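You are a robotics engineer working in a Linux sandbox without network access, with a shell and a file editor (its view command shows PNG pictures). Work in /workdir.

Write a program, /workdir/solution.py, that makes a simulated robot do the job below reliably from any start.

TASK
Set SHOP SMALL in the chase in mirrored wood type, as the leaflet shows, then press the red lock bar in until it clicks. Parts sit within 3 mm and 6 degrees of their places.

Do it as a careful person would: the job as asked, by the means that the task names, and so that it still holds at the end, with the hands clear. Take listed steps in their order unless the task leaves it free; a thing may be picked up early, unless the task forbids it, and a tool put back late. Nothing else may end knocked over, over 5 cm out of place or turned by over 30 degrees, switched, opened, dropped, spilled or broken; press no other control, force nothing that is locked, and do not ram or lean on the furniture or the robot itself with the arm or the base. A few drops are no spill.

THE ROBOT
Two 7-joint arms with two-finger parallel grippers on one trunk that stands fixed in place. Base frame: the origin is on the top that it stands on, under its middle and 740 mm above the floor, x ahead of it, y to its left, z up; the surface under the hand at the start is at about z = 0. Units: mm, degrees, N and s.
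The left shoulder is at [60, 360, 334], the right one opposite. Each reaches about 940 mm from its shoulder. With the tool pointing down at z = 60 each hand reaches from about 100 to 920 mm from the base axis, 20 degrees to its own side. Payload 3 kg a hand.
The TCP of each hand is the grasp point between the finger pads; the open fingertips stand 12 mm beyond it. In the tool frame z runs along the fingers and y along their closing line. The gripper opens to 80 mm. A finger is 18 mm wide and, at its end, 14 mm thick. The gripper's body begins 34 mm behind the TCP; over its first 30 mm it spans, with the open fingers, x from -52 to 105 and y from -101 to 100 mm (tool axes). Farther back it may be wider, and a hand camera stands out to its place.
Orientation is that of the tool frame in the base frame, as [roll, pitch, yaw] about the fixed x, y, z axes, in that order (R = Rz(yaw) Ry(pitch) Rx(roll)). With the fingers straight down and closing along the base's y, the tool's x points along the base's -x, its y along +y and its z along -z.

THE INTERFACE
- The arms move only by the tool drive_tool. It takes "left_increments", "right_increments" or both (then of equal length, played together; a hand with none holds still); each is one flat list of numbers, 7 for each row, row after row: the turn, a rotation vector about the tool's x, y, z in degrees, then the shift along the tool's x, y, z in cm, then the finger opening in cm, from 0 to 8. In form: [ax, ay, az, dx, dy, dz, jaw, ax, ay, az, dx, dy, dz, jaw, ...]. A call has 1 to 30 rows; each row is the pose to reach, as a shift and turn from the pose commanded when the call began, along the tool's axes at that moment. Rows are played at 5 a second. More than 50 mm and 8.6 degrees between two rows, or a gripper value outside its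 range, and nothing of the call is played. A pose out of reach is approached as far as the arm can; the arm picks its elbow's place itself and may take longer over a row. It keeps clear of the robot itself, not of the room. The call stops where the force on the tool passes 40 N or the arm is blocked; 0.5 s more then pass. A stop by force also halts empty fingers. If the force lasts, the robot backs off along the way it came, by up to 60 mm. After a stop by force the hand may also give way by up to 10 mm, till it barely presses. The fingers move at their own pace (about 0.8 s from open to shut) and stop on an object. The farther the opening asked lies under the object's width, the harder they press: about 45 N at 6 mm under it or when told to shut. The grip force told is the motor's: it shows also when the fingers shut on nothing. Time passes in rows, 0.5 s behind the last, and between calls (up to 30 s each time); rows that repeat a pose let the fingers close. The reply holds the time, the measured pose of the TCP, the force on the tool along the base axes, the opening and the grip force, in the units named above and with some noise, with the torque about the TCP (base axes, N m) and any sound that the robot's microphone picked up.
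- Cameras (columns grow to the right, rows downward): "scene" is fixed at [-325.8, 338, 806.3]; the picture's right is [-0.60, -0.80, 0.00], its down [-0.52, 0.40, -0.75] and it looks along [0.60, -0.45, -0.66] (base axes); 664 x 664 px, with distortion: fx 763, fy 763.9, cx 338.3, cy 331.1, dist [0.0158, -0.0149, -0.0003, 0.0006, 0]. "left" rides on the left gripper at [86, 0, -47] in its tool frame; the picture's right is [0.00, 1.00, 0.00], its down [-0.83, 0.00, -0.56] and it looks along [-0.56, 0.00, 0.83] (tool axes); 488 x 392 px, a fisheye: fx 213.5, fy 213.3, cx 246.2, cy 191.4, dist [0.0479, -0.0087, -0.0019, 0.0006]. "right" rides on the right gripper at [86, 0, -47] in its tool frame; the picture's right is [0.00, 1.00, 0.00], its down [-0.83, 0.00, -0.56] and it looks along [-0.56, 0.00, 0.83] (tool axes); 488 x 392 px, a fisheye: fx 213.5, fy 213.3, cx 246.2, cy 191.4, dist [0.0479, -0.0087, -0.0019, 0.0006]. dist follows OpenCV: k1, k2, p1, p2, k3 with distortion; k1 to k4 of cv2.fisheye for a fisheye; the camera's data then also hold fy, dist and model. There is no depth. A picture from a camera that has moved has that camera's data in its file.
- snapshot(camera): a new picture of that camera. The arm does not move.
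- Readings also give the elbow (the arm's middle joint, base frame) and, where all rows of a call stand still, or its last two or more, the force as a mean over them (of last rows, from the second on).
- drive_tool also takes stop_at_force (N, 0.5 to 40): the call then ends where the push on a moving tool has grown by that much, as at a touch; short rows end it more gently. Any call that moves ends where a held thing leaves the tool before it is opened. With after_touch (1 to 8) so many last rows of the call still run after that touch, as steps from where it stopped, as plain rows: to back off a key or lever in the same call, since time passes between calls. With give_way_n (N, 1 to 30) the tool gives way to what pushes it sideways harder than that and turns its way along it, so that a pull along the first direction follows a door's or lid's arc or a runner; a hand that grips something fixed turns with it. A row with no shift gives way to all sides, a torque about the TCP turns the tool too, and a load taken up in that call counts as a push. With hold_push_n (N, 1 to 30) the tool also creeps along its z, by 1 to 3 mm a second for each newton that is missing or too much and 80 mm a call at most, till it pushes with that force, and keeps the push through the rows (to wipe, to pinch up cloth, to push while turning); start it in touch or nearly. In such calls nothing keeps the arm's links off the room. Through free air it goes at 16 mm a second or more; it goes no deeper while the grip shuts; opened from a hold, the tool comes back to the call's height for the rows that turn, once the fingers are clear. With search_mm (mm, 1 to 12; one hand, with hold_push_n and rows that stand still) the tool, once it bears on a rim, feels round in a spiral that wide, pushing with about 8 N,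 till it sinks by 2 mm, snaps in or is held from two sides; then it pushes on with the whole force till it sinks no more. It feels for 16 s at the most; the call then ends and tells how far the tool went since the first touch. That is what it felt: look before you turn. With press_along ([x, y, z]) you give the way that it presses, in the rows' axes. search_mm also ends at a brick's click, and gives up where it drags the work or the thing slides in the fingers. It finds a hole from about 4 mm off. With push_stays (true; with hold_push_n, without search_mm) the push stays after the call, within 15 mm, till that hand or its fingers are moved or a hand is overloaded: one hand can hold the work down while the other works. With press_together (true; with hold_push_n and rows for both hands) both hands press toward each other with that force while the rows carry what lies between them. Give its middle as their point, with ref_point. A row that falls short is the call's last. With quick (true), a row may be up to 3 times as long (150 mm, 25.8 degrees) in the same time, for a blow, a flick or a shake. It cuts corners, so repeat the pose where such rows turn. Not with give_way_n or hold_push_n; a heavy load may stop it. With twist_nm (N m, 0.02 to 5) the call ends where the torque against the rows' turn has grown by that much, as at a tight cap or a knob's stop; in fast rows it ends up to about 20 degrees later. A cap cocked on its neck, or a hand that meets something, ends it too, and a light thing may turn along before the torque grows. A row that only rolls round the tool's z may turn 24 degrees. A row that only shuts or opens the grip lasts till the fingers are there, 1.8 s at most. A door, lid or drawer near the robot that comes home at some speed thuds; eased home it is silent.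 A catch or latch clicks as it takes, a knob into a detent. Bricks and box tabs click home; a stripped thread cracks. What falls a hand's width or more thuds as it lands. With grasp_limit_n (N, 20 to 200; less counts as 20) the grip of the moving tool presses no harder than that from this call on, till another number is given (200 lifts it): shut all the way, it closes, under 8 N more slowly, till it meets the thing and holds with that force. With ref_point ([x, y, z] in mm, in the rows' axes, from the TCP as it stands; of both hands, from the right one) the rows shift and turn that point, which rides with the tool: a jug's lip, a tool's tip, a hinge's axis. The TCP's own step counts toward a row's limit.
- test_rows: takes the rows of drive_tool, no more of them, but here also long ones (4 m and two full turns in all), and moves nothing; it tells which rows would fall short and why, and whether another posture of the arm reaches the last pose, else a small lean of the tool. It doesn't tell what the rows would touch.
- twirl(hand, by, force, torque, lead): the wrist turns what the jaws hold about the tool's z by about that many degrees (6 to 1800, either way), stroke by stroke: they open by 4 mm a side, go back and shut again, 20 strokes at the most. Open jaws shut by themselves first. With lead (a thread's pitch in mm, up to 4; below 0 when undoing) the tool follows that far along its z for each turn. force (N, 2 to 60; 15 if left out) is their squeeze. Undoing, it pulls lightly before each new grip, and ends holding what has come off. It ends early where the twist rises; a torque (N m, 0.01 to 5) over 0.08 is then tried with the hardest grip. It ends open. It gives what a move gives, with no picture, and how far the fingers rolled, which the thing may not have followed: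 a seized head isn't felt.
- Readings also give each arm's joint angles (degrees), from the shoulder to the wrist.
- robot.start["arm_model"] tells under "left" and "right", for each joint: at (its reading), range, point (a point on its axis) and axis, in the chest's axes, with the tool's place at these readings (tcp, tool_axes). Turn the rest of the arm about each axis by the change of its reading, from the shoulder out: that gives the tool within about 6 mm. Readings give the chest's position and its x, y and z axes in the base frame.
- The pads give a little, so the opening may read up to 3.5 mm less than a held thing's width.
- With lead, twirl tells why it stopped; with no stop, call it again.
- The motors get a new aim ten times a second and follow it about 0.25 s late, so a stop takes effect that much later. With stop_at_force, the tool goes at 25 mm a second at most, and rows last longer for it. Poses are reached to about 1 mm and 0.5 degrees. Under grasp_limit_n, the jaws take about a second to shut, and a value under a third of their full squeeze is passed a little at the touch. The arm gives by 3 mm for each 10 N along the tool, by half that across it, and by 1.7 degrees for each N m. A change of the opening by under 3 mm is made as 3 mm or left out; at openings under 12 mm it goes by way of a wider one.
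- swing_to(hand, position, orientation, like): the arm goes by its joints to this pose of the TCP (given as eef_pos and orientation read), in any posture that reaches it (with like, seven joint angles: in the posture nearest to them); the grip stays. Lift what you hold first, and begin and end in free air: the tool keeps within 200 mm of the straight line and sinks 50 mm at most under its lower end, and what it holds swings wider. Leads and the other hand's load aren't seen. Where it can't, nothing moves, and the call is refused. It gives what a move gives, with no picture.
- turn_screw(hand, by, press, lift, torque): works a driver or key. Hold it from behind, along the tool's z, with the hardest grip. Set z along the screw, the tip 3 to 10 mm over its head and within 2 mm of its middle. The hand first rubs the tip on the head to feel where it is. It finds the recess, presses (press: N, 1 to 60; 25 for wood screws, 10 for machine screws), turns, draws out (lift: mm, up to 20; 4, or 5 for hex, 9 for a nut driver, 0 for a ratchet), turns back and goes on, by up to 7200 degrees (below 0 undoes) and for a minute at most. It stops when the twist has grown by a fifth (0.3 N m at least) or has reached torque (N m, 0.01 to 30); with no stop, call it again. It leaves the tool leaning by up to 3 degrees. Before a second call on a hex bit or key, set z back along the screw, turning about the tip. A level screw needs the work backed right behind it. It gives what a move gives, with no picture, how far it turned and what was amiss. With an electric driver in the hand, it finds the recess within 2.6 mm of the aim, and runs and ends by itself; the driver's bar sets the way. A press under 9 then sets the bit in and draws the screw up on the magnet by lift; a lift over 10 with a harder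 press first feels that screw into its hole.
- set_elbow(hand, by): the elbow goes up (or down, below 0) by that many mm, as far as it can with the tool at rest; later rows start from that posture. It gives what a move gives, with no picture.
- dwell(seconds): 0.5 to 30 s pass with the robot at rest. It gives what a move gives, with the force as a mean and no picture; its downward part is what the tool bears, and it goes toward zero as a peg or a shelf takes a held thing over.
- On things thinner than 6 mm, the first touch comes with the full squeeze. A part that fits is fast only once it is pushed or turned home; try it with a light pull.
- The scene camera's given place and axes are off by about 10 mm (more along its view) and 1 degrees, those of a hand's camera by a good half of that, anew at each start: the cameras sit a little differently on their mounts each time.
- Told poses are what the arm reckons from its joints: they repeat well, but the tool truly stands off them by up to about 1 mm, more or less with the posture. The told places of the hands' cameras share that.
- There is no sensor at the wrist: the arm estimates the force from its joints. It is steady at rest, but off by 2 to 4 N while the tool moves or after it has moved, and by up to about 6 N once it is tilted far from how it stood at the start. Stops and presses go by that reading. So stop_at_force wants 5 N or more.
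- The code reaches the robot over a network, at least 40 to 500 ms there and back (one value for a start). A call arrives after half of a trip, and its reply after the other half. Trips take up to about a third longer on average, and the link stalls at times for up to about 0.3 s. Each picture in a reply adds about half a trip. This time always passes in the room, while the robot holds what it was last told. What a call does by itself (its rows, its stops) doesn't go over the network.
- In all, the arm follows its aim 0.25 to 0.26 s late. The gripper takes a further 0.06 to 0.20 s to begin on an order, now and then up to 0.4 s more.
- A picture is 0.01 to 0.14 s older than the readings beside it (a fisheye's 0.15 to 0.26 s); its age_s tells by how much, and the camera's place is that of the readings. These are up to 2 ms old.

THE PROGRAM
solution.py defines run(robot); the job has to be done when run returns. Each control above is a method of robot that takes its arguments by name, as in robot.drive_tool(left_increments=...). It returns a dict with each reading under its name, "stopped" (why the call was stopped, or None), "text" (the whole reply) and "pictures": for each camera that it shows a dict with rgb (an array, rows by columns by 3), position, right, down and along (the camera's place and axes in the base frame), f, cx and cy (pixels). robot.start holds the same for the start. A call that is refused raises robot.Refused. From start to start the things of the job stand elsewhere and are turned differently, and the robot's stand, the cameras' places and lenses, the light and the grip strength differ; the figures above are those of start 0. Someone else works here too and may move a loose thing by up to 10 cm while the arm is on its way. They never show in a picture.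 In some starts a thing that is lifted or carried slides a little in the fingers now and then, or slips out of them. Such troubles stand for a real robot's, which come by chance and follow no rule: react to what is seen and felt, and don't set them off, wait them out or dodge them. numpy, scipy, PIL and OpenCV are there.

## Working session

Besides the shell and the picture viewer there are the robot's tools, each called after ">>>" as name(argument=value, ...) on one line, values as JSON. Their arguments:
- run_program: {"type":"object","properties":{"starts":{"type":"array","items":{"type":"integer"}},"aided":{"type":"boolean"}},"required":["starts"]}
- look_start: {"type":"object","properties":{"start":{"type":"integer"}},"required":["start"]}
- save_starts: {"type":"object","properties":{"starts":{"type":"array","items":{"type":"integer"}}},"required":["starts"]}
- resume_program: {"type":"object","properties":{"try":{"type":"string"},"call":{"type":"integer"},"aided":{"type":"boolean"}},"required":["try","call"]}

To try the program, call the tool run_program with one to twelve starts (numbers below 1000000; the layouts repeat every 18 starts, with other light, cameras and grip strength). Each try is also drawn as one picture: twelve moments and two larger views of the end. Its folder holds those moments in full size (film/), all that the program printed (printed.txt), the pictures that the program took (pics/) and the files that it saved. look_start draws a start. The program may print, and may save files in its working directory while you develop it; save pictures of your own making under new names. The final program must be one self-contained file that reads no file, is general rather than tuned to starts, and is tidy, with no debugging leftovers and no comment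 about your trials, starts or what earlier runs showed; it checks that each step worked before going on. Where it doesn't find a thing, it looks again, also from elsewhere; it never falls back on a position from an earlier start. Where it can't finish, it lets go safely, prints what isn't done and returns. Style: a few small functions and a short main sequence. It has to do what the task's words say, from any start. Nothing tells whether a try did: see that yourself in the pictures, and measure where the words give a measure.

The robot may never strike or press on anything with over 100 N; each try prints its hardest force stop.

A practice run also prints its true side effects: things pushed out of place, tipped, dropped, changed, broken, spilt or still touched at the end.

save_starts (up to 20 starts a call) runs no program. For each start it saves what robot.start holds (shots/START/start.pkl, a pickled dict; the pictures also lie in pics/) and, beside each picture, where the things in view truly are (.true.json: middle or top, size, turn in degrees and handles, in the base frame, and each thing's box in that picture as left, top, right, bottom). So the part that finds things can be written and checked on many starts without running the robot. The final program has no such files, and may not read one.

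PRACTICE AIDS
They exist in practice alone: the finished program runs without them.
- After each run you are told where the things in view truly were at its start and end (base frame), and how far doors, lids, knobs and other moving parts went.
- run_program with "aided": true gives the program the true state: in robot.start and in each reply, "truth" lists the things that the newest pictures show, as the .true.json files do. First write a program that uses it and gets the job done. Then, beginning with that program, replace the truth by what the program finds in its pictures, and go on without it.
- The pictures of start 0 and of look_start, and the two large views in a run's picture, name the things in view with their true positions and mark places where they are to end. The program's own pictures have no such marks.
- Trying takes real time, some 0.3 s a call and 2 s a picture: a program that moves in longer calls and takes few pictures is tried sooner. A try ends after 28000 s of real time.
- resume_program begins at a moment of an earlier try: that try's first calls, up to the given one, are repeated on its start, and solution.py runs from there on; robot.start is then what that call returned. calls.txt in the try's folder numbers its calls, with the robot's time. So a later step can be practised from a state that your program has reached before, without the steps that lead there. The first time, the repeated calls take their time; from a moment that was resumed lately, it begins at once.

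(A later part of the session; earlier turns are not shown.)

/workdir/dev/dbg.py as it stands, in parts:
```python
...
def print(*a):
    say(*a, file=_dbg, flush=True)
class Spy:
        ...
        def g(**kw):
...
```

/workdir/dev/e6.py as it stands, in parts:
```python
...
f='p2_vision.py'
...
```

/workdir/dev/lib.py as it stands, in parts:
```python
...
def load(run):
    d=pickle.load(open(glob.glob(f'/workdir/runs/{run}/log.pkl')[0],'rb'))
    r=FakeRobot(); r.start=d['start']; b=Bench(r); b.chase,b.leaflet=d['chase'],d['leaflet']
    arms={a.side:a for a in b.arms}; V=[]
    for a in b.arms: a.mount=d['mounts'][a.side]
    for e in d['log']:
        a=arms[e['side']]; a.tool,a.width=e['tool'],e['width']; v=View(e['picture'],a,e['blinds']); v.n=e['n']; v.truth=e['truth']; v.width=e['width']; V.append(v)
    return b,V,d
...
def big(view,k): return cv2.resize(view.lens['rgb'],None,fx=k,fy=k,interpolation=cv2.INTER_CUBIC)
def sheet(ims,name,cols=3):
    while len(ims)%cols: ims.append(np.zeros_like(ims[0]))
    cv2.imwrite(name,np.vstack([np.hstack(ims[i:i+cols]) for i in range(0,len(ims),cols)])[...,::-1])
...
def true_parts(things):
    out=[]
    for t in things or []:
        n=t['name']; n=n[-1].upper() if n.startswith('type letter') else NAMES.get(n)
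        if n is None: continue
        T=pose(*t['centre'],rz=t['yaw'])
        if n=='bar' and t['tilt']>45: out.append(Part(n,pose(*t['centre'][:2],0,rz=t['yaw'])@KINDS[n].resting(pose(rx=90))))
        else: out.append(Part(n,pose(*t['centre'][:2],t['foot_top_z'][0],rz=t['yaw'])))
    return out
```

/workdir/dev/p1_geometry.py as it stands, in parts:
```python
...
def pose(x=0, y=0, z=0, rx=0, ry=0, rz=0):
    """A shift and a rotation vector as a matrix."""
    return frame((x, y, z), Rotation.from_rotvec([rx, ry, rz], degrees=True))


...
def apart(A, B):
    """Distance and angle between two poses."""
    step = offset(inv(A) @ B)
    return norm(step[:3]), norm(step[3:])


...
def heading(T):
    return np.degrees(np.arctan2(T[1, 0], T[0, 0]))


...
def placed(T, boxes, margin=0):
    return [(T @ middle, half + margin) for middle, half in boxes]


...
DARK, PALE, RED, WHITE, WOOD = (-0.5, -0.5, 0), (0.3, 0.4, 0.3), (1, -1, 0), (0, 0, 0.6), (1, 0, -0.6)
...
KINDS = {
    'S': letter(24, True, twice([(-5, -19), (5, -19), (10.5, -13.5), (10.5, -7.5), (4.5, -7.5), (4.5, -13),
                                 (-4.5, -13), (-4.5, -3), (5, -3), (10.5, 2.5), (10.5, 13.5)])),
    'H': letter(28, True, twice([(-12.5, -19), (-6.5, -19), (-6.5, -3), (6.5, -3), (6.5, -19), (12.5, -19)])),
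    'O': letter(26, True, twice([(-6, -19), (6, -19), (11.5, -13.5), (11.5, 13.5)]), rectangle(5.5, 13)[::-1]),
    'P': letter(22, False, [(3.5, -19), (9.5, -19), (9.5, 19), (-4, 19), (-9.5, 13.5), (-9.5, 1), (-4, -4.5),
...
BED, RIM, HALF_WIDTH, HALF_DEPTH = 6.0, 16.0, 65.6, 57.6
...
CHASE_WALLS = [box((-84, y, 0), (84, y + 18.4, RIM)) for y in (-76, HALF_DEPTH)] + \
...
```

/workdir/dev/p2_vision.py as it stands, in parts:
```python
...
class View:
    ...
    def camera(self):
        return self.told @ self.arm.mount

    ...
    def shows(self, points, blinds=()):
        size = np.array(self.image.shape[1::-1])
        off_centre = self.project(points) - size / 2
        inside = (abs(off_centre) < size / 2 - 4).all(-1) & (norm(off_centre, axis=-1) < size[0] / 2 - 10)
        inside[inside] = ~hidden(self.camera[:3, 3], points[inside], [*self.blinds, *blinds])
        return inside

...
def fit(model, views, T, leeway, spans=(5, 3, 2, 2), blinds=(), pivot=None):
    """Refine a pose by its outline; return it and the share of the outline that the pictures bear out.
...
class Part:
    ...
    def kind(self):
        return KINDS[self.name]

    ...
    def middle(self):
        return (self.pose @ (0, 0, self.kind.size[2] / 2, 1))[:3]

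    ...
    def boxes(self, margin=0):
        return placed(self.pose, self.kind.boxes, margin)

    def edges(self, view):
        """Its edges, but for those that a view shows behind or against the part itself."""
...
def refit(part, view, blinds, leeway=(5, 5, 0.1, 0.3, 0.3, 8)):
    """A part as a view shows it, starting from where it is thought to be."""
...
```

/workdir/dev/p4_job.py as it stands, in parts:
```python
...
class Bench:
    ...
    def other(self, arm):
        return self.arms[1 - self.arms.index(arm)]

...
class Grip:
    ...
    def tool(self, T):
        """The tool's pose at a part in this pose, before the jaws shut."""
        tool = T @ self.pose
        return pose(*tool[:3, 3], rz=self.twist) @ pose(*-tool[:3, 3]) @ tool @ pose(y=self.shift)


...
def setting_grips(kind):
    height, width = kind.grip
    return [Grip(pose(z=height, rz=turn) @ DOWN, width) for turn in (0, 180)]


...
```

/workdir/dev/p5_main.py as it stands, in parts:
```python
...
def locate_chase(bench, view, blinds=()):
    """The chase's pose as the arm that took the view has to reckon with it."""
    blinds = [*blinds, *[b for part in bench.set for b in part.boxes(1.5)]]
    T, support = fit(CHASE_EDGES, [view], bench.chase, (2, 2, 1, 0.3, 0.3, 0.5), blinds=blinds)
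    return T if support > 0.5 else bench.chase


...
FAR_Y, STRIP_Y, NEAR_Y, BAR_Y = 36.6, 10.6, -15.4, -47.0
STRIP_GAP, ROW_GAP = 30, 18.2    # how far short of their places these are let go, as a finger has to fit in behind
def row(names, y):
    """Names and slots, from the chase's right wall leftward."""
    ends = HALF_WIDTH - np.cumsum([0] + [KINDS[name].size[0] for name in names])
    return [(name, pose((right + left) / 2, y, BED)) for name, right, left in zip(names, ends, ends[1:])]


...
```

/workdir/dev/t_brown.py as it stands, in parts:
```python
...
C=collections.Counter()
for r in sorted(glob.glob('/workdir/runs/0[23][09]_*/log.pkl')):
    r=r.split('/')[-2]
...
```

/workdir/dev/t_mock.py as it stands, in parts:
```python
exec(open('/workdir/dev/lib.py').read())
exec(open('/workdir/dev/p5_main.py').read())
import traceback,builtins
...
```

```bash
cd /workdir/runs; for d in 029_* 030_*; do echo "$d: $(grep -A4 '^held L\|^held block' $d/dbg.txt | grep -A2 -B1 '^    \[-6 .* 13\]' | grep -v '^--' | sed 's/  */ /g' | tr '\n' ' ' | cut -c1-520)"; done
```

```text
029_start0: held block [ 2.5 0.5 -0.8 -0. -4.6 -0.1] 0.90  [-6 -2 13] -> [-6.1 -2.2 12.7] [0.5, 0.4, 0.3]  [ 3 -2 13] -> [ 1.1 -2. 13.6] [0.5, 4.9, 0.7]  [ 1.1 -2. -2. ] -> [ 1.3 -1.7 2.2] [0.9, 3.6, -0.2] held L [ 2.2 -0.1 -1.2 0. -3.8 0. ] 0.86  [-6 0 13] -> [-6.1 -0.2 12.5] [-0.7, 1.3, 0.0]  [ 3 0 13] -> [ 1. 0.1 13.9] [0.2, 4.2, -0.6]  [ 1. 0. -2.] -> [1.2 0.1 1.6] [0.5, 3.6, 0.1] 
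029_start1: held block [-1.2 0.4 -0.3 0. 1.7 -0.3] 0.79  [-6 -2 13] -> [-6.4 -2.2 13.1] [-1.7, 0.9, 0.7]  [ 3 -2 13] -> [ 0.8 -1.5 12.9] [-1.1, 2.7, -1.0]  [ 0.8 -2. -2. ] -> [ 0.7 -2. 1.1] [-1.0, 2.1, 1.3] held L [ 0.1 0.4 0.1 -0.1 -1.2 0.5] 0.65  [-6 0 13] -> [-6.1 -0.2 13. ] [1.6, -2.5, 0.4]  [ 3 0 13] -> [ 1. 0.1 13.1] [0.5, 2.5, 1.1]  [ 1. 0. -2.] -> [ 0.9 -0.2 0.8] [0.3, 0.6, 1.3] 
029_start10: held block [ 0.3 0.3 -0.6 -0. 2.6 0.1] 0.88  [-6 -2 13] -> [-5.5 -1.2 13.7] [-0.5, 1.1, 0.2]  [ 3 -2 13] -> [ 0.2 -2.5 13.3] [0.0, 3.5, -0.6]  [ 0.2 -2. -2. ] -> [-0.4 -1.7 1.5] [0.3, 1.5, 1.4] held L [ 1.2 0.1 -0.8 0. -1.7 -0.2] 0.86  [-6 0 13] -> [-5.9 0. 12. ] [0.7, 0.6, 1.5]  [ 3 0 13] -> [ 0.1 -0.4 13.7] [-0.8, 3.3, 0.8]  [ 0.1 0. -2. ] -> [0.1 0.3 0.9] [0.4, 3.2, -0.1] 
029_start11: held block [ 0.9 -0.1 -1.3 0. 0.1 0.1] 0.87  [-6 -2 13] -> [-6.4 -2.2 12.7] [-0.2, -0.6, 1.8]  [ 3 -2 13] -> [ 0.1 -1.8 12.5] [-2.2, 1.7, 3.0]  [ 0.1 -2. -2. ] -> [ 0.1 -1.8 2. ] [-1.0, 0.2, 3.8] 
029_start12: held block [-0.1 0.7 -1.2 -0. 1.8 0.3] 0.79  [-6 -2 13] -> [-7.4 -3. 13.1] [1.4, 0.5, 0.4]  [ 3 -2 13] -> [ 0.1 -2. 13.1] [1.1, 2.1, -0.1]  [ 0.1 -2. -2. ] -> [ 0. -2.3 1.8] [1.1, 1.2, 0.9] held L [ 1.6 0.2 -1.6 -0. -3.4 0.4] 0.81  [-6 0 13] -> [-6. 0.5 12.9] [0.3, -0.7, 1.0]  [ 3 0 13] -> [ 0.5 0.3 13.5] [0.9, 0.7, 0.4]  [ 0.5 0. -2. ] -> [0.5 0.1 1.6] [-1.2, -0.6, 1.3] 
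029_start13: held block [ 2.5 0.5 1.9 -0. -3.3 0.4] 0.85  [-6 -2 13] -> [-6.3 -1.9 12.9] [0.3, 0.4, 2.0]  [ 3 -2 13] -> [ 0.3 -2.1 12.7] [-0.7, 2.6, 1.5]  [ 0.3 -2. -2. ] -> [ 0.1 -2. 2.4] [-0.4, 0.9, 2.3] held L [ 0.2 0.6 2.4 -0. -0.5 0.6] 0.76  [-6 0 13] -> [-6.3 0.1 12.5] [-0.6, 1.6, 1.2]  [ 3 0 13] -> [ 1.4 0.5 12.8] [-2.1, 5.5, 2.5]  [ 1.4 0. -2. ] -> [1.2 0.2 0.3] [0.0, 5.5, 1.9] 
029_start14: held block [ 0.6 0.4 -1.6 -0. -0.2 0.3] 0.90  [-6 -2 13] -> [-5.9 -1.7 12.8] [0.4, -0.2, -1.3]  [ 3 -2 13] -> [ 0.7 -2.3 12.8] [-0.3, 5.0, -1.2]  [ 0.7 -2. -2. ] -> [ 0.6 -1.6 1.2] [0.9, 3.6, 1.3] held L [ 1. 0.5 -0.9 -0.1 -1. -0.2] 0.82  [-6 0 13] -> [-6.6 0.7 12.8] [-1.8, 2.0, 1.7]  [ 3 0 13] -> [ 0.6 0. 13.6] [0.2, 3.0, -1.3]  [ 0.6 0. -2. ] -> [ 0.8 -0.1 1.1] [0.3, 2.6, 2.6] 
029_start15: held block [ 0.8 0. -0.9 0. 1.4 -0.2] 0.92  [-6 -2 13] -> [-5.9 -1.8 12.6] [-0.1, 0.5, -0.7]  [ 3 -2 13] -> [ 1. -2.2 13.8] [-0.3, 5.1, -0.3]  [ 1. -2. -2.] -> [ 0.6 -2.3 1.8] [-0.8, 3.8, 0.4] held L [-0.6 0.2 0.5 -0. -0.1 0.1] 0.65  [-6 0 13] -> [-5.7 0.1 12.9] [0.4, 0.2, 0.8]  [ 3 0 13] -> [ 1.7 0.1 13.5] [1.0, 3.6, 0.5]  [ 1.7 0. -2. ] -> [ 1.9 -0.1 -0.4] [-1.0, 1.4, 1.6] 
029_start2: held block [-0.1 0.3 -1.1 0. 1.8 -0. ] 0.90  [-6 -2 13] -> [-5.5 -1.8 13.4] [1.0, 0.7, 1.0]  [ 3 -2 13] -> [ 0.2 -2. 12.7] [0.8, 2.2, 0.4]  [ 0.2 -2. -2. ] -> [ 0.2 -2.2 1.3] [2.7, 2.9, 0.8] held L [ 1.1 0.7 -1.2 0.1 -2.3 -0.5] 0.86  [-6 0 13] -> [-5.8 0.3 13. ] [-0.2, -0.1, 0.4]  [ 3 0 13] -> [ 0.5 0.3 13.4] [0.5, 1.9, -0.7]  [ 0.5 0. -2. ] -> [0.5 0.2 1.4] [-1.5, 0.7, 0.3] 
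029_start3: held block [ 1. 0. -0.6 0.1 0.2 -0.3] 0.93  [-6 -2 13] -> [-6.6 -2.1 12.9] [-1.0, -0.2, 0.3]  [ 3 -2 13] -> [ 0.3 -1.5 13.6] [-0.3, 1.2, -1.6]  [ 0.3 -2. -2. ] -> [ 0.1 -1.6 0.8] [-0.5, 1.9, 1.2] held L [ 0.1 -0.5 -0.2 0.1 -1.5 0. ] 0.87  [-6 0 13] -> [-5.6 -0.5 12.9] [-1.0, -0.5, -0.3]  [ 3 0 13] -> [ 0.3 -0.2 13.4] [0.3, 4.4, 0.2]  [ 0.3 0. -2. ] -> [0.1 0.6 0.6] [-1.7, 1.5, 7.6] 
029_start7: held block [ 3.3 0.7 4.1 -0.2 -3.6 0.9] 0.82  [-6 -2 13] -> [-5.1 -2.2 12.1] [-1.5, 1.3, 2.6]  [ 3 -2 13] -> [ 2.5 -1.9 13.2] [-0.4, 1.1, 1.8]  [ 2.5 -2. -2. ] -> [ 3.5 -2.1 1.2] [-1.0, 1.0, 1.8] held L [ 0.1 0.1 0.5 -0.1 -1.9 0.2] 0.71  [-6 0 13] -> [-5.6 0. 13.4] [0.7, -0.7, -0.2]  [ 3 0 13] -> [ 1.9 -0.1 12.6] [-0.9, 3.1, -0.3]  [ 1.9 0. -2. ] -> [ 1.8 -0.7 0.2] [-1.3, 2.2, -1.2] 
029_start9: held block [ 0.9 0.3 -1.5 -0. -1.9 -0.2] 0.85  [-6 -2 13] -> [-5.5 -1.6 12.9] [-1.2, -0.6, -0.7]  [ 3 -2 13] -> [ 0.4 -2.3 12.6] [-2.0, 1.5, -0.8]  [ 0.4 -2. -2. ] -> [-0.2 -1.8 2.3] [-0.4, 1.7, 0.2] held L [ 0.7 0.3 -0.5 -0. 0.5 0.2] 0.69  [-6 0 13] -> [-6.1 0.3 12.6] [-1.6, 1.2, 1.1]  [ 3 0 13] -> [ 0.6 -0.4 14.1] [-1.0, 5.9, 0.1]  [ 0.6 0. -2. ] -> [ 0.3 -0. 0.2] [-2.0, 4.3, 1.5] 
030_start18: held block [-0.1 0.1 -0.8 -0.1 2.2 0.4] 0.90  [-6 -2 13] -> [-6.2 -2.3 12.8] [1.5, -1.2, 0.3]  [ 3 -2 13] -> [ 0.2 -1.7 14.1] [0.8, 2.1, -0.4]  [ 0.2 -2. -2. ] -> [-0.3 -1.8 1.3] [0.7, 0.6, -0.9] held L [-0. -0.1 -0.4 0. -1.2 0.1] 0.85  [-6 0 13] -> [-6.6 0. 12.8] [1.1, 0.3, 0.0]  [ 3 0 13] -> [ 0.1 0.3 13.3] [-0.3, 1.7, -1.2]  [ 0.1 0. -2. ] -> [ 0. -0.3 0.6] [0.6, 0.6, -0.6] 
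030_start19: held block [ 0.3 0. -1.7 -0.1 1.3 0.8] 0.81  [-6 -2 13] -> [-5.4 -2.1 13.6] [-0.4, 0.4, -0.3]  [ 3 -2 13] -> [ 0.4 -2.1 12.3] [-0.6, 5.3, -0.5]  [ 0.4 -2. -2. ] -> [ 0.1 -1.8 1.8] [-0.7, 3.6, 1.1] held L [-1.9 0.1 0.6 -0. -0.3 0.1] 0.78  [-6 0 13] -> [-6.5 0.3 14.1] [0.4, -1.2, -0.2]  [ 3 0 13] -> [ 1.9 0.1 13. ] [-0.3, 0.8, 1.2]  [ 1.9 0. -2. ] -> [ 1.9 -0.2 -0.1] [1.2, -0.6, 0.2] 
030_start20: held block [ 1.2 0.1 -1.3 -0.1 -1.7 0.4] 0.87  [-6 -2 13] -> [-5.5 -2.4 12.7] [-0.1, -0.9, -0.1]  [ 3 -2 13] -> [ 0.7 -1.9 13. ] [-0.5, 1.3, -0.8]  [ 0.7 -2. -2. ] -> [ 0.5 -1.4 1.2] [0.4, -0.2, 0.2] held L [ 0.3 0. -0.6 -0. -2.1 0.3] 0.88  [-6 0 13] -> [-5.9 0.1 12.9] [-0.1, -0.3, -0.5]  [ 3 0 13] -> [ 0.4 0.3 13.7] [0.3, 5.5, -0.6]  [ 0.4 0. -2. ] -> [0.4 0.1 1.3] [0.6, 3.8, -0.2] 
030_start21: 
030_start22: held block [-1. 0.3 -0.9 0.1 1.8 -0.3] 0.79  [-6 -2 13] -> [-6. -2.8 12.8] [1.5, 0.5, -2.4]  [ 3 -2 13] -> [-0.5 -1.7 12.9] [-0.1, 2.8, -3.7]  [-0.5 -2. -2. ] -> [-0.8 -1.8 1.4] [-1.3, 0.7, -2.6] held L [-0.4 0.1 0.6 -0. -1.2 -0.3] 0.88  [-6 0 13] -> [-6. -0.5 12.5] [1.3, 0.7, -2.3]  [ 3 0 13] -> [ 0.5 0.1 13.4] [-0.5, 4.4, -1.7]  [ 0.5 0. -2. ] -> [0.5 0.1 1.1] [0.6, 4.3, -3.0] 
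030_start23: held block [-0.3 0.2 -0.6 0. 1.5 -0. ] 0.72  [-6 -2 13] -> [-6.1 -1.8 12.8] [-0.2, -1.3, -0.1]  [ 3 -2 13] -> [ 0.1 -2. 12.7] [0.3, 0.3, -0.1]  [ 0.1 -2. -2. ] -> [ 0.1 -1.4 1.7] [-0.4, 0.1, 0.5] held L [ 0.8 0.3 -0.6 0. -2.2 0.1] 0.92  [-6 0 13] -> [-6. -0.2 12.2] [2.7, -1.3, -0.1]  [ 3 0 13] -> [ 0.4 -0.1 13.7] [3.2, 0.1, -1.2]  [ 0.4 0. -2. ] -> [0. 0.8 1.4] [2.7, 0.4, 0.8] 
030_start24: held block [ 0.4 0. -1.1 0. 2.3 0. ] 0.84  [-6 -2 13] -> [-5.5 -1.9 12.5] [-2.7, -0.7, 0.0]  [ 3 -2 13] -> [ 0.2 -2. 12.7] [-2.2, 5.1, 0.9]  [ 0.2 -2. -2. ] -> [ 0.4 -1.6 1.2] [-1.8, 1.8, 1.8] held L [ 0.3 0.2 0.8 -0.1 -3. 0.2] 0.76  [-6 0 13] -> [-6.3 -0. 12.9] [-0.7, -0.3, 0.0]  [ 3 0 13] -> [ 1.8 0.4 12.5] [-3.3, 2.4, 1.4]  [ 1.8 0. -2. ] -> [ 1.1 -0.1 0.1] [-2.9, 2.7, 1.4] 
030_start25: held block [-0.1 -0.2 -0.5 -0. 2. 0.1] 0.91  [-6 -2 13] -> [-5.8 -1.9 12.6] [0.5, 0.2, 2.4]  [ 3 -2 13] -> [ 0.3 -2.4 14.2] [1.1, 4.7, 1.2]  [ 0.3 -2. -2. ] -> [-0.5 -1.6 1.2] [-0.2, 1.1, 1.8] held L [ 1. 0.1 -0.4 -0. -1.3 0.4] 0.80  [-6 0 13] -> [-6.3 0.2 12.8] [-2.2, 0.7, 1.6]  [ 3 0 13] -> [ 0.7 -0.1 13.1] [-1.4, 2.5, -0.1]  [ 0.7 0. -2. ] -> [ 0.5 -0. 0.5] [-2.8, 1.2, 0.1] 
030_start26: held block [-1.4 0.2 -1. 0.1 2.9 -0.2] 0.88  [-6 -2 13] -> [-6.3 -2.3 12.4] [-3.0, 2.3, -0.4]  [ 3 -2 13] -> [ 0.6 -1.8 13.3] [-2.5, 6.8, -0.1]  [ 0.6 -2. -2. ] -> [ 0.7 -1.5 1.7] [-3.5, 6.2, 1.3] held L [ 0.9 0.8 0.1 -0. -3.3 -0.1] 0.74  [-6 0 13] -> [-6.2 -0.3 12.8] [0.2, -0.2, -1.9]  [ 3 0 13] -> [ 1.8 -0.1 13.1] [0.1, 5.5, -0.7]  [ 1.8 0. -2. ] -> [1.4 0.2 8.4] [-2.3, 4.1, -0.6] held L [-0.9 0.5 -0.4 -0.1 -2.3 0.6] 0.84  [-6 0 13] -> [-6. 0.9 23.3] [-2.6, 2.2, -0.4] SETBACK the L met something on its way in 517
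030_start27: held block [ 1.1 -0.1 -0.8 0. -1.6 -0.3] 0.80  [-6 -2 13] -> [-5.5 -1.7 12.8] [1.3, 0.9, 1.2]  [ 3 -2 13] -> [ 0.2 -1.9 13.2] [1.0, 3.0, 1.2]  [ 0.2 -2. -2. ] -> [-0.2 -1.7 1.9] [0.4, 2.8, 2.6] held L [-0.9 0.4 0.2 -0. 0.8 -0.1] 0.74  [-6 0 13] -> [-6.1 0.5 13.4] [0.5, 0.1, -1.3]  [ 3 0 13] -> [ 1.5 -0.6 13.5] [2.2, 2.1, -1.1]  [ 1.5 0. -2. ] -> [ 1.4 0.6 -0.1] [0.0, 1.9, -0.4] 
030_start28: held block [ 0.4 0. 0.3 0. 2.1 -0.4] 0.95  [-6 -2 13] -> [-5.6 -1.7 12.6] [0.2, 1.4, 1.5]  [ 3 -2 13] -> [ 0.6 -2.6 13.9] [0.4, 7.1, 1.9]  [ 0.6 -2. -2. ] -> [-0.2 -1.8 1.4] [0.6, 7.4, 8.2] held L [ 1.6 0. 0.1 0. -2.8 -0.2] 0.85  [-6 0 13] -> [-6. -0.3 13.6] [0.6, 0.4, 1.9]  [ 3 0 13] -> [ 0.1 0.2 13.5] [1.7, 3.0, 0.9]  [ 0.1 0. -2. ] -> [ 0.1 -0.4 1.5] [0.7, 3.3, 1.3] 
030_start29: 
```

```bash
cd /workdir/dev; cat t_calls.py; python t_calls.py 030_start26 482 490; cat > t_c.py <<'E'
exec(open('lib.py').read())
b,V,d=load('030_start26')
ims=[]
for i in (66-1,73,74):
    v=V[i]; print(i,v.n,[(t['name'],t['centre'],t['yaw'],t['tilt']) for t in v.truth if 'letter' in t['name'] and t['centre'][2]>15])
    ims.append(big(v,2)[100:600,240:740])
print(b.chase[:3,3],heading(b.chase))
sheet(ims,'/tmp/s.png',3)
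E
python t_c.py
```

```text
import pickle,sys,glob
d=pickle.load(open(f'/workdir/runs/{sys.argv[1]}/log.pkl','rb'))
for n,k,kw,r in d['calls']:
    if int(sys.argv[2])<=n<=int(sys.argv[3]):
        s=kw.get('hand') or ('left' if 'left_increments' in kw else 'right')
        print(n,k[:5],s[0],r['t'],r[s+'_eef_pos'],r[s+'_orientation'],'w',r[s+'_grip_width'],'F',r[s+'_contact_force'],(r.get('stopped') or '')[:100],r.get('heard') or '')
483 drive l 878.5 [296.2, -40.3, 57.7] [179.8, -3.3, 89.7] w 41.1 F [-1.2, 2.4, 1.5]  
484 drive l 880.5 [295.7, -39.9, 42.3] [-179.8, -3.1, 89.7] w 41.1 F [0.2, -0.2, -1.9]  
485 drive l 883.8 [296.0, -48.0, 42.6] [-179.7, -3.3, 89.9] w 41.1 F [0.1, 5.5, -0.7]  
486 drive l 885.2 [296.2, -47.8, 37.9] [-179.7, -3.6, 89.9] w 41.1 F [-2.3, 4.1, -0.6] stopped in row 4 (left hand): the force on the tool changed by as much as was asked; the commanded p 
487 drive l 886.5 [296.3, -49.3, 78.9] [-179.7, -3.5, 89.9] w 41.1 F [-2.7, 2.2, -1.9]  
488 swing l 888.3 [239.9, -93.7, 70.8] [-178.8, -1.0, 45.3] w 41.1 F [-3.7, 0.9, -0.5]  
489 swing l 889.8 [201.5, -117.6, 66.3] [-179.3, -0.1, 16.2] w 0.0 F [-2.7, 0.8, -0.4] stopped (left hand): the held thing left the tool; the commanded pose is now the measured one 
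490 drive l 891.0 [201.7, -117.2, 100.5] [-179.3, -0.1, 16.4] w 0.0 F [-2.6, 3.5, -0.7]  
65 433 [('type letter s', [296.0, -154.0, 18.0], 90.0, 0), ('type letter h', [367.0, -128.0, 18.0], -90.0, 0), ('type letter o', [367.0, -101.0, 18.0], 90.0, 0), ('type letter p', [367.0, -76.0, 18.0], -90.0, 0), ('type letter s', [367.0, -154.0, 18.0], 90.0, 0), ('type letter m', [295.0, -124.0, 18.0], -90.0, 0), ('type letter a', [296.0, -91.0, 18.0], -90.0, 0), ('type letter l', [296.0, -65.0, 18.0], -90.0, 0)]
73 474 [('type letter s', [296.0, -154.0, 18.0], 90.0, 0), ('type letter h', [367.0, -128.0, 18.0], -90.0, 0), ('type letter o', [367.0, -101.0, 18.0], 90.0, 0), ('type letter p', [367.0, -76.0, 18.0], -90.0, 0), ('type letter s', [367.0, -154.0, 18.0], 90.0, 0), ('type letter m', [295.0, -124.0, 18.0], -90.0, 0), ('type letter a', [296.0, -91.0, 18.0], -90.0, 0), ('type letter l', [296.0, -65.0, 18.0], -90.0, 0)]
74 482 [('type letter s', [296.0, -154.0, 18.0], 90.0, 0), ('type letter h', [367.0, -128.0, 18.0], -90.0, 0), ('type letter o', [367.0, -101.0, 18.0], 90.0, 0), ('type letter p', [367.0, -76.0, 18.0], -90.0, 0), ('type letter s', [367.0, -154.0, 18.0], 90.0, 0), ('type letter m', [295.0, -124.0, 18.0], -90.0, 0), ('type letter a', [296.0, -91.0, 18.0], -90.0, 0), ('type letter l', [296.0, -65.0, 18.0], -90.0, 0), ('type letter l', [296.0, -45.0, 51.0], -90.0, 0)]
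[ 329.8 -100.     0. ] -90.13070327859458
```

View /tmp/s.png

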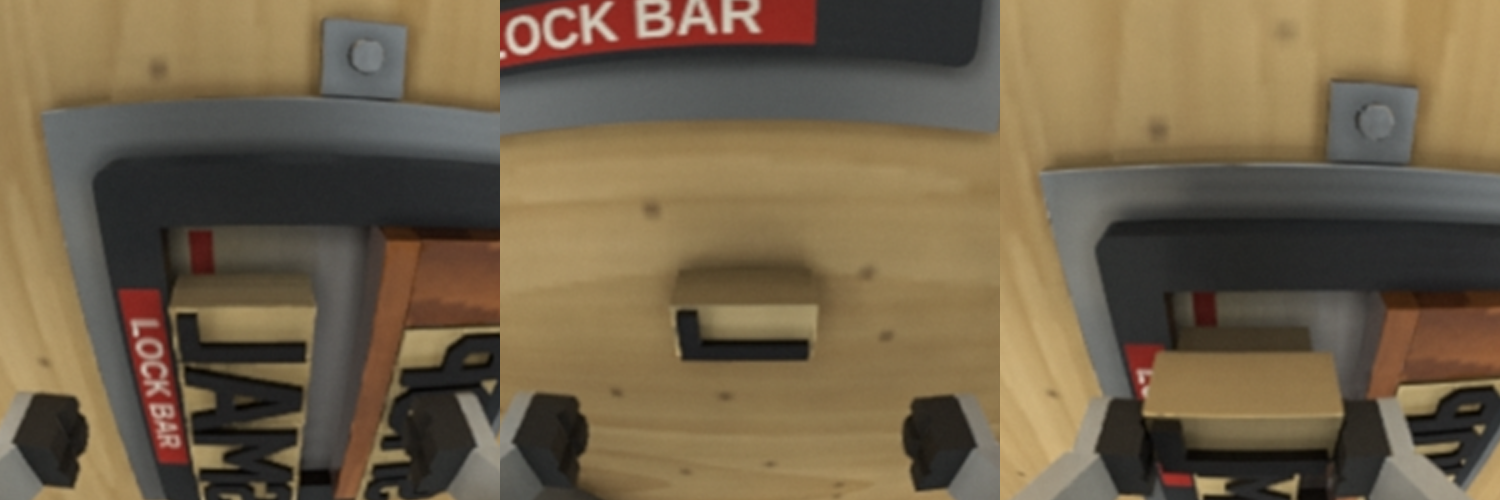

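```bash
cd /workdir/dev; cat > t_c.py <<'E'
exec(open('lib.py').read())
rows=[]
def in_hand(part, view, held, lee):
    model = Part(part.name, view.tool @ held).edges(view)
    if part.kind.colour == 'black':
        body = part.kind.body(WOOD)
        model = np.vstack([model[model[:, 9] < 0], body[body[:, 2] < 19]])
    T, support = fit(model, [view], view.tool @ held, lee, (8, 5, 3, 2, 2), pivot=view.tool)
    return T,support
for r in sorted(glob.glob('/workdir/runs/0[23][089]_*/log.pkl')):
    r=r.split('/')[-2]
    if r[:3]=='020': continue
    b,V,d=load(r)
    for i,v in enumerate(V):
        if v.width>70 or v.width<5 or v.tool[2,2]>-0.999: continue
        c=[t for t in v.truth or [] if norm(np.subtract(t['centre'],v.tool[:3,3]))<25 and t['centre'][2]>30]
        if not c: continue
        tp=true_parts(c)
        if not tp: continue
        t=tp[0]; k=t.kind
        if abs(v.width-k.grip[1]+1)>2.5 or c[0]['tilt']>45: continue
        helds=[inv(g.pose) for g in setting_grips(k)]
        res=[]
        for lee in ((2.5, 0.7, 2.5, 0.3, 3, 1),(2.5,.7,2.5,.3,.7,1),(2.5,.7,2.5,.3,.3,1)):
            T,s=max((in_hand(t,v,h,lee) for h in helds),key=lambda f:f[1])
            mid=Part(t.name,T).middle
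            true=np.array([*c[0]['centre'][:2],c[0]['foot_top_z'][0]+k.size[2]/2])
            e=(mid-true)@v.tool[:3,:3]
            res+=[*e,np.degrees(np.arccos(T[2,2])),s]
        slip=(true-v.tool[:3,3])@v.tool[:3,:3]-(0,0,k.grip[0]-k.size[2]/2)
        rows.append((t.name,c[0]['tilt'],*slip,*res))
        if c[0]['tilt']>1 or abs(slip).max()>2.6: print(r,i,t.name,'tilt',c[0]['tilt'],'slip',slip,np.array(res),flush=True)
    del V,d
pickle.dump(rows,open('/tmp/held.pkl','wb'))
np.set_printoptions(precision=2)
for n in KINDS:
    A=np.array([r[1:] for r in rows if r[0]==n]); print(n,len(A),'\n mean',A.mean(0),'\n  std',A.std(0))
E
python t_c.py
```

```text
028_start12 25 block tilt 0 slip [2.6 1.2 0.1] [-1.2 -0.7 -1.1  0.8  0.8 -1.3 -0.7 -1.   0.3  0.9 -1.4 -0.7 -1.   0.1  0.8]
028_start12 52 L tilt 7 slip [0.6 0.5 1.6] [ 0.  -0.4 -2.7  2.6  0.6  1.1 -0.4 -3.8  0.4  0.6 -0.5 -0.3 -2.2  0.2  0.6]
028_start16 32 S tilt 0 slip [-0.9 -0.2  4.4] [ 0.3 -0.2 -0.3  0.5  0.9  0.3 -0.2 -0.3  0.3  0.9  0.3 -0.2 -0.4  0.2  0.8]
028_start2 19 O tilt 0 slip [ 1.1 -0.9  2.9] [-0.6  1.2 -0.9  0.6  0.8 -0.5  1.2 -1.   0.4  0.8 -0.4  1.2 -1.   0.2  0.8]
029_start11 59 S tilt 1 slip [1.6 0.4 4.9] [-0.4 -0.7 -5.7  0.8  0.3 -0.5 -0.7 -5.6  0.2  0.3 -0.5 -0.7 -5.6  0.2  0.3]
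029_start13 29 block tilt 2 slip [ 2.5 -0.3  3.7] [-0.8  0.8 -1.8  3.4  0.8 -0.8  0.8 -1.6  0.6  0.7 -0.6  0.8 -1.6  0.3  0.6]
029_start13 63 L tilt 1 slip [ 2.  -0.5  2.7] [-1.9  1.1 -0.3  0.5  0.8 -1.9  1.1 -0.3  0.3  0.8 -1.8  1.1 -0.3  0.2  0.8]
029_start14 73 bar tilt 1 slip [-2.9 -0.4  0.6] [ 2.2  0.1 -0.7  0.2  0.6  2.9  0.3 -1.   0.3  0.6  2.9  0.3 -1.   0.3  0.6]
029_start2 14 H tilt 1 slip [0.5 0.8 4.1] [ 0.4 -0.6 -0.4  0.4  0.9  0.5 -0.6 -0.4  0.3  0.8  0.5 -0.6 -0.4  0.2  0.8]
029_start7 34 P tilt 0 slip [-3.1 -0.4  0.1] [2.1 0.6 0.9 4.3 0.9 2.  0.8 1.2 0.9 0.7 1.9 0.7 1.2 0.3 0.7]
029_start7 46 block tilt 0 slip [-1.  -0.   2.9] [3.4 0.7 1.2 3.6 0.8 2.2 0.6 1.1 0.1 0.7 2.2 0.6 1.1 0.1 0.7]
029_start9 11 S tilt 0 slip [-9.5 -0.3 -5. ] [7.5 1.1 3.7 0.8 0.1 7.9 1.  3.5 0.  0.1 7.3 1.1 3.9 0.1 0.1]
030_start18 14 H tilt 0 slip [-0.4 -0.2  3.8] [-0.5  0.3  0.3  0.2  0.9 -0.5  0.2  0.4  0.2  0.9 -0.4  0.3  0.3  0.   0.9]
030_start20 41 A tilt 0 slip [0.  0.3 5.1] [-0.5 -0.5 -0.3  0.8  0.7 -0.6 -0.6 -0.3  0.6  0.7 -0.6 -0.6 -0.2  0.4  0.7]
030_start26 139 L tilt 4 slip [11.2 -0.1  2.6] [-11.2   0.1  -2.6   0.2   0.  -11.2   0.1  -2.6   0.2   0.  -11.2   0.1  -2.6   0.2   0. ]
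S 67 
 mean [ 0.06 -0.15  0.04  0.31 -0.04  0.03 -0.32  1.1   0.76 -0.07  0.04 -0.25  0.36  0.75 -0.08  0.04 -0.23  0.17  0.75] 
  std [0.24 1.44 0.49 1.1  1.18 0.47 0.92 0.7  0.13 1.17 0.46 0.89 0.17 0.13 1.1  0.46 0.91 0.08 0.12]
H 33 
 mean [ 0.09 -0.06 -0.09  0.2   0.11  0.15 -0.26  0.62  0.81  0.1   0.15 -0.23  0.37  0.8   0.08  0.15 -0.19  0.19  0.79] 
  std [0.29 0.76 0.43 1.05 0.42 0.47 0.53 0.78 0.08 0.41 0.47 0.5  0.32 0.09 0.41 0.47 0.47 0.11 0.09]
O 33 
 mean [ 0.12  0.08  0.    0.15 -0.24  0.14 -0.02  0.5   0.84 -0.21  0.13 -0.03  0.3   0.84 -0.18  0.13 -0.03  0.19  0.84] 
  std [0.33 0.75 0.39 0.82 0.5  0.47 0.39 0.31 0.08 0.49 0.47 0.38 0.17 0.08 0.48 0.48 0.38 0.08 0.08]
P 32 
 mean [ 0.16 -0.03  0.13  0.07  0.41  0.01 -0.7   2.21  0.81  0.28  0.03 -0.52  0.63  0.76  0.27  0.03 -0.49  0.2   0.72] 
  std [0.36 1.01 0.44 0.48 0.59 0.48 0.52 0.87 0.08 0.54 0.48 0.47 0.3  0.09 0.53 0.47 0.48 0.08 0.09]
M 30 
 mean [ 0.17  0.17  0.01 -0.08 -0.61  0.06  0.11  0.58  0.68 -0.52  0.07  0.06  0.34  0.67 -0.45  0.08  0.01  0.2   0.66] 
  std [0.37 0.84 0.38 0.38 0.66 0.4  0.47 0.41 0.05 0.62 0.39 0.44 0.22 0.07 0.62 0.39 0.43 0.12 0.07]
A 30 
 mean [ 0.2   0.24 -0.08  0.17 -0.71  0.22 -0.04  0.57  0.71 -0.68  0.22 -0.03  0.4   0.71 -0.64  0.21 -0.03  0.23  0.7 ] 
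  std [0.4  0.86 0.42 1.09 0.72 0.5  0.5  0.47 0.04 0.71 0.51 0.49 0.28 0.05 0.73 0.51 0.43 0.1  0.05]
L 69 
 mean [ 0.26  0.    0.05  0.25  0.19  0.13 -0.66  2.29  0.82 -0.16  0.11 -0.27  0.57  0.77 -0.3   0.13 -0.13  0.19  0.75] 
  std [0.99 1.54 0.41 0.67 1.61 0.54 0.77 1.1  0.13 1.52 0.53 0.79 0.3  0.13 1.47 0.52 0.7  0.09 0.13]
block 31 
 mean [ 0.19  0.63  0.01  0.05  0.04  0.23 -0.8   1.7   0.86 -0.27  0.18 -0.6   0.45  0.82 -0.34  0.16 -0.54  0.17  0.81] 
  std [0.47 0.99 0.48 1.   1.05 0.51 0.57 1.05 0.06 0.92 0.52 0.62 0.25 0.07 0.98 0.54 0.69 0.09 0.07]
strip 30 
 mean [ 0.13  1.04 -0.02  0.34  0.06  0.11 -0.68  0.44  0.91  0.07  0.11 -0.65  0.29  0.91  0.1   0.11 -0.64  0.21  0.9 ] 
  std [0.34 0.62 0.39 0.51 0.73 0.43 0.62 0.36 0.06 0.67 0.44 0.79 0.14 0.06 0.67 0.44 0.81 0.08 0.07]
bar 27 
 mean [ 0.52 -1.16 -0.08  0.58  0.71  0.25 -0.46  0.77  0.73  0.92  0.27 -0.59  0.38  0.72  0.91  0.26 -0.63  0.21  0.72] 
  std [0.5  0.84 0.43 0.59 0.92 0.49 0.8  0.67 0.07 1.17 0.46 0.87 0.26 0.07 1.21 0.45 0.83 0.11 0.07]
```

```bash
cd /workdir/dev; cat > t_set.py <<'E'
exec(open('lib.py').read()); exec(open('p5_main.py').read().replace("print(","(lambda *a:0)("))
rows=[]
def check(b,part,view):
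    top = part.middle + (0, 0, 12)
    if view.shows(top[None])[0] and norm(view.camera[:3, 3] - top) < 260:
        meant = Part(part.name, chase @ inv(b.chase) @ part.pose)
        others = [x for other in b.set if other is not own for x in other.boxes()] + placed(chase, CHASE_WALLS)
        seen = refit(meant, view, others, (2, 2, 0.1, 0.3, 0.3, 3))
        return (seen.support,*apart(seen.pose,meant.pose))
    return (np.nan,)*3
rng=np.random.default_rng(0)
for r in sorted(glob.glob('/workdir/runs/0[23][09]_*/log.pkl'))[int(sys.argv[1])::2]:
    r=r.split('/')[-2]
    if r[:3]=='020': continue
    b,V,d=load(r)
    slots=row([*'SHOP','block'],FAR_Y)+[('strip',pose(0,STRIP_Y-STRIP_GAP,BED)),('strip',pose(0,STRIP_Y,BED))]+row('SMALL',NEAR_Y-ROW_GAP)+row('SMALL',NEAR_Y)
    for i,v in enumerate(V):
        if v.width<70 or norm(v.tool[:2,3]-b.chase[:2,3])>200 or v.tool[2,3]>200: continue
        tp=[t for t in true_parts(v.truth) if 4<t.foot<8]
        b.set=[Part(n,b.chase@s) for n,s in slots if any(t.name==n and norm(t.middle[:2]-(b.chase@s)[:2,3])<2.5 for t in tp)]
        if not b.set: continue
        chase=locate_chase(b,v)
        for own in b.set:
            a=rng.uniform(0,6.28)
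            neg=Part(own.name,own.pose@pose(6*np.cos(a),6*np.sin(a),rz=rng.uniform(-10,10)))
            rows.append((r,i,own.name,v.tool[2,3],*check(b,own,v),*check(b,neg,v)))
    del V,d
pickle.dump(rows,open('/tmp/set%s.pkl'%sys.argv[1],'wb'))
E
export OMP_NUM_THREADS=1 OPENBLAS_NUM_THREADS=1; time (python t_set.py 0 & python t_set.py 1; wait); cat > t_c.py <<'E'
import pickle,numpy as np
np.set_printoptions(precision=2,suppress=True,linewidth=170)
R=pickle.load(open('/tmp/set0.pkl','rb'))+pickle.load(open('/tmp/set1.pkl','rb'))
for high in (0,1):
  for n in ['S','H','O','P','M','A','L','block','strip']:
    A=np.array([r[4:] for r in R if r[2]==n and (r[3]>100)==high]); P=A[np.isfinite(A[:,0]),:3]; N=A[np.isfinite(A[:,3]),3:]
    ok=lambda X,t:np.mean((X[:,0]>t)&(X[:,1]<3)&(X[:,2]<6))
    print(high,n,len(P),'support',np.percentile(P[:,0],(0,2,10,50)),'pass',np.array([ok(P,t) for t in (.3,.45,.55,.65)]),'neg pass',np.array([ok(N,t) for t in (.3,.45,.55,.65)]))
E
python t_c.py
```

```text
0 S 494 support [0.19 0.49 0.7  0.86] pass [0.98 0.98 0.96 0.93] neg pass [0.15 0.02 0.   0.  ]
0 H 302 support [0.32 0.45 0.69 0.86] pass [0.98 0.96 0.96 0.92] neg pass [0.35 0.16 0.08 0.04]
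0 O 281 support [0.35 0.41 0.68 0.82] pass [0.99 0.96 0.95 0.92] neg pass [0.44 0.2  0.09 0.01]
0 P 255 support [0.   0.42 0.58 0.83] pass [0.98 0.96 0.93 0.81] neg pass [0.4  0.12 0.05 0.  ]
0 M 162 support [0.33 0.4  0.59 0.88] pass [0.98 0.94 0.9  0.78] neg pass [0.18 0.04 0.02 0.01]
0 A 135 support [0.29 0.49 0.59 0.72] pass [0.99 0.99 0.94 0.75] neg pass [0.3  0.04 0.01 0.  ]
0 L 163 support [0.   0.   0.81 0.92] pass [0.96 0.96 0.96 0.96] neg pass [0.37 0.32 0.21 0.12]
0 block 234 support [0.   0.   0.5  0.84] pass [0.8  0.79 0.73 0.65] neg pass [0.23 0.14 0.09 0.09]
0 strip 248 support [0.   0.   0.   0.37] pass [0.56 0.43 0.31 0.24] neg pass [0.18 0.15 0.13 0.11]
1 S 161 support [0.6  0.63 0.68 0.83] pass [0.98 0.98 0.98 0.92] neg pass [0.09 0.01 0.01 0.01]
1 H 83 support [0.67 0.69 0.73 0.9 ] pass [0.98 0.98 0.98 0.98] neg pass [0.21 0.15 0.11 0.07]
1 O 88 support [0.63 0.65 0.68 0.84] pass [0.99 0.99 0.99 0.94] neg pass [0.32 0.24 0.08 0.03]
1 P 84 support [0.49 0.62 0.68 0.82] pass [1.   1.   0.99 0.93] neg pass [0.33 0.17 0.05 0.02]
1 M 77 support [0.68 0.71 0.77 0.9 ] pass [0.99 0.99 0.99 0.99] neg pass [0.13 0.05 0.04 0.01]
1 A 75 support [0.53 0.56 0.65 0.78] pass [0.97 0.97 0.96 0.88] neg pass [0.2  0.07 0.   0.  ]
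1 L 54 support [0.6  0.88 0.93 0.97] pass [0.98 0.98 0.98 0.98] neg pass [0.39 0.26 0.19 0.13]
1 block 76 support [0.44 0.5  0.61 0.88] pass [0.96 0.95 0.88 0.79] neg pass [0.2  0.09 0.05 0.03]
1 strip 78 support [0.   0.   0.   0.44] pass [0.65 0.49 0.38 0.33] neg pass [0.12 0.05 0.04 0.04]
real	1m5.046s
user	1m43.770s
sys	0m1.249s
```

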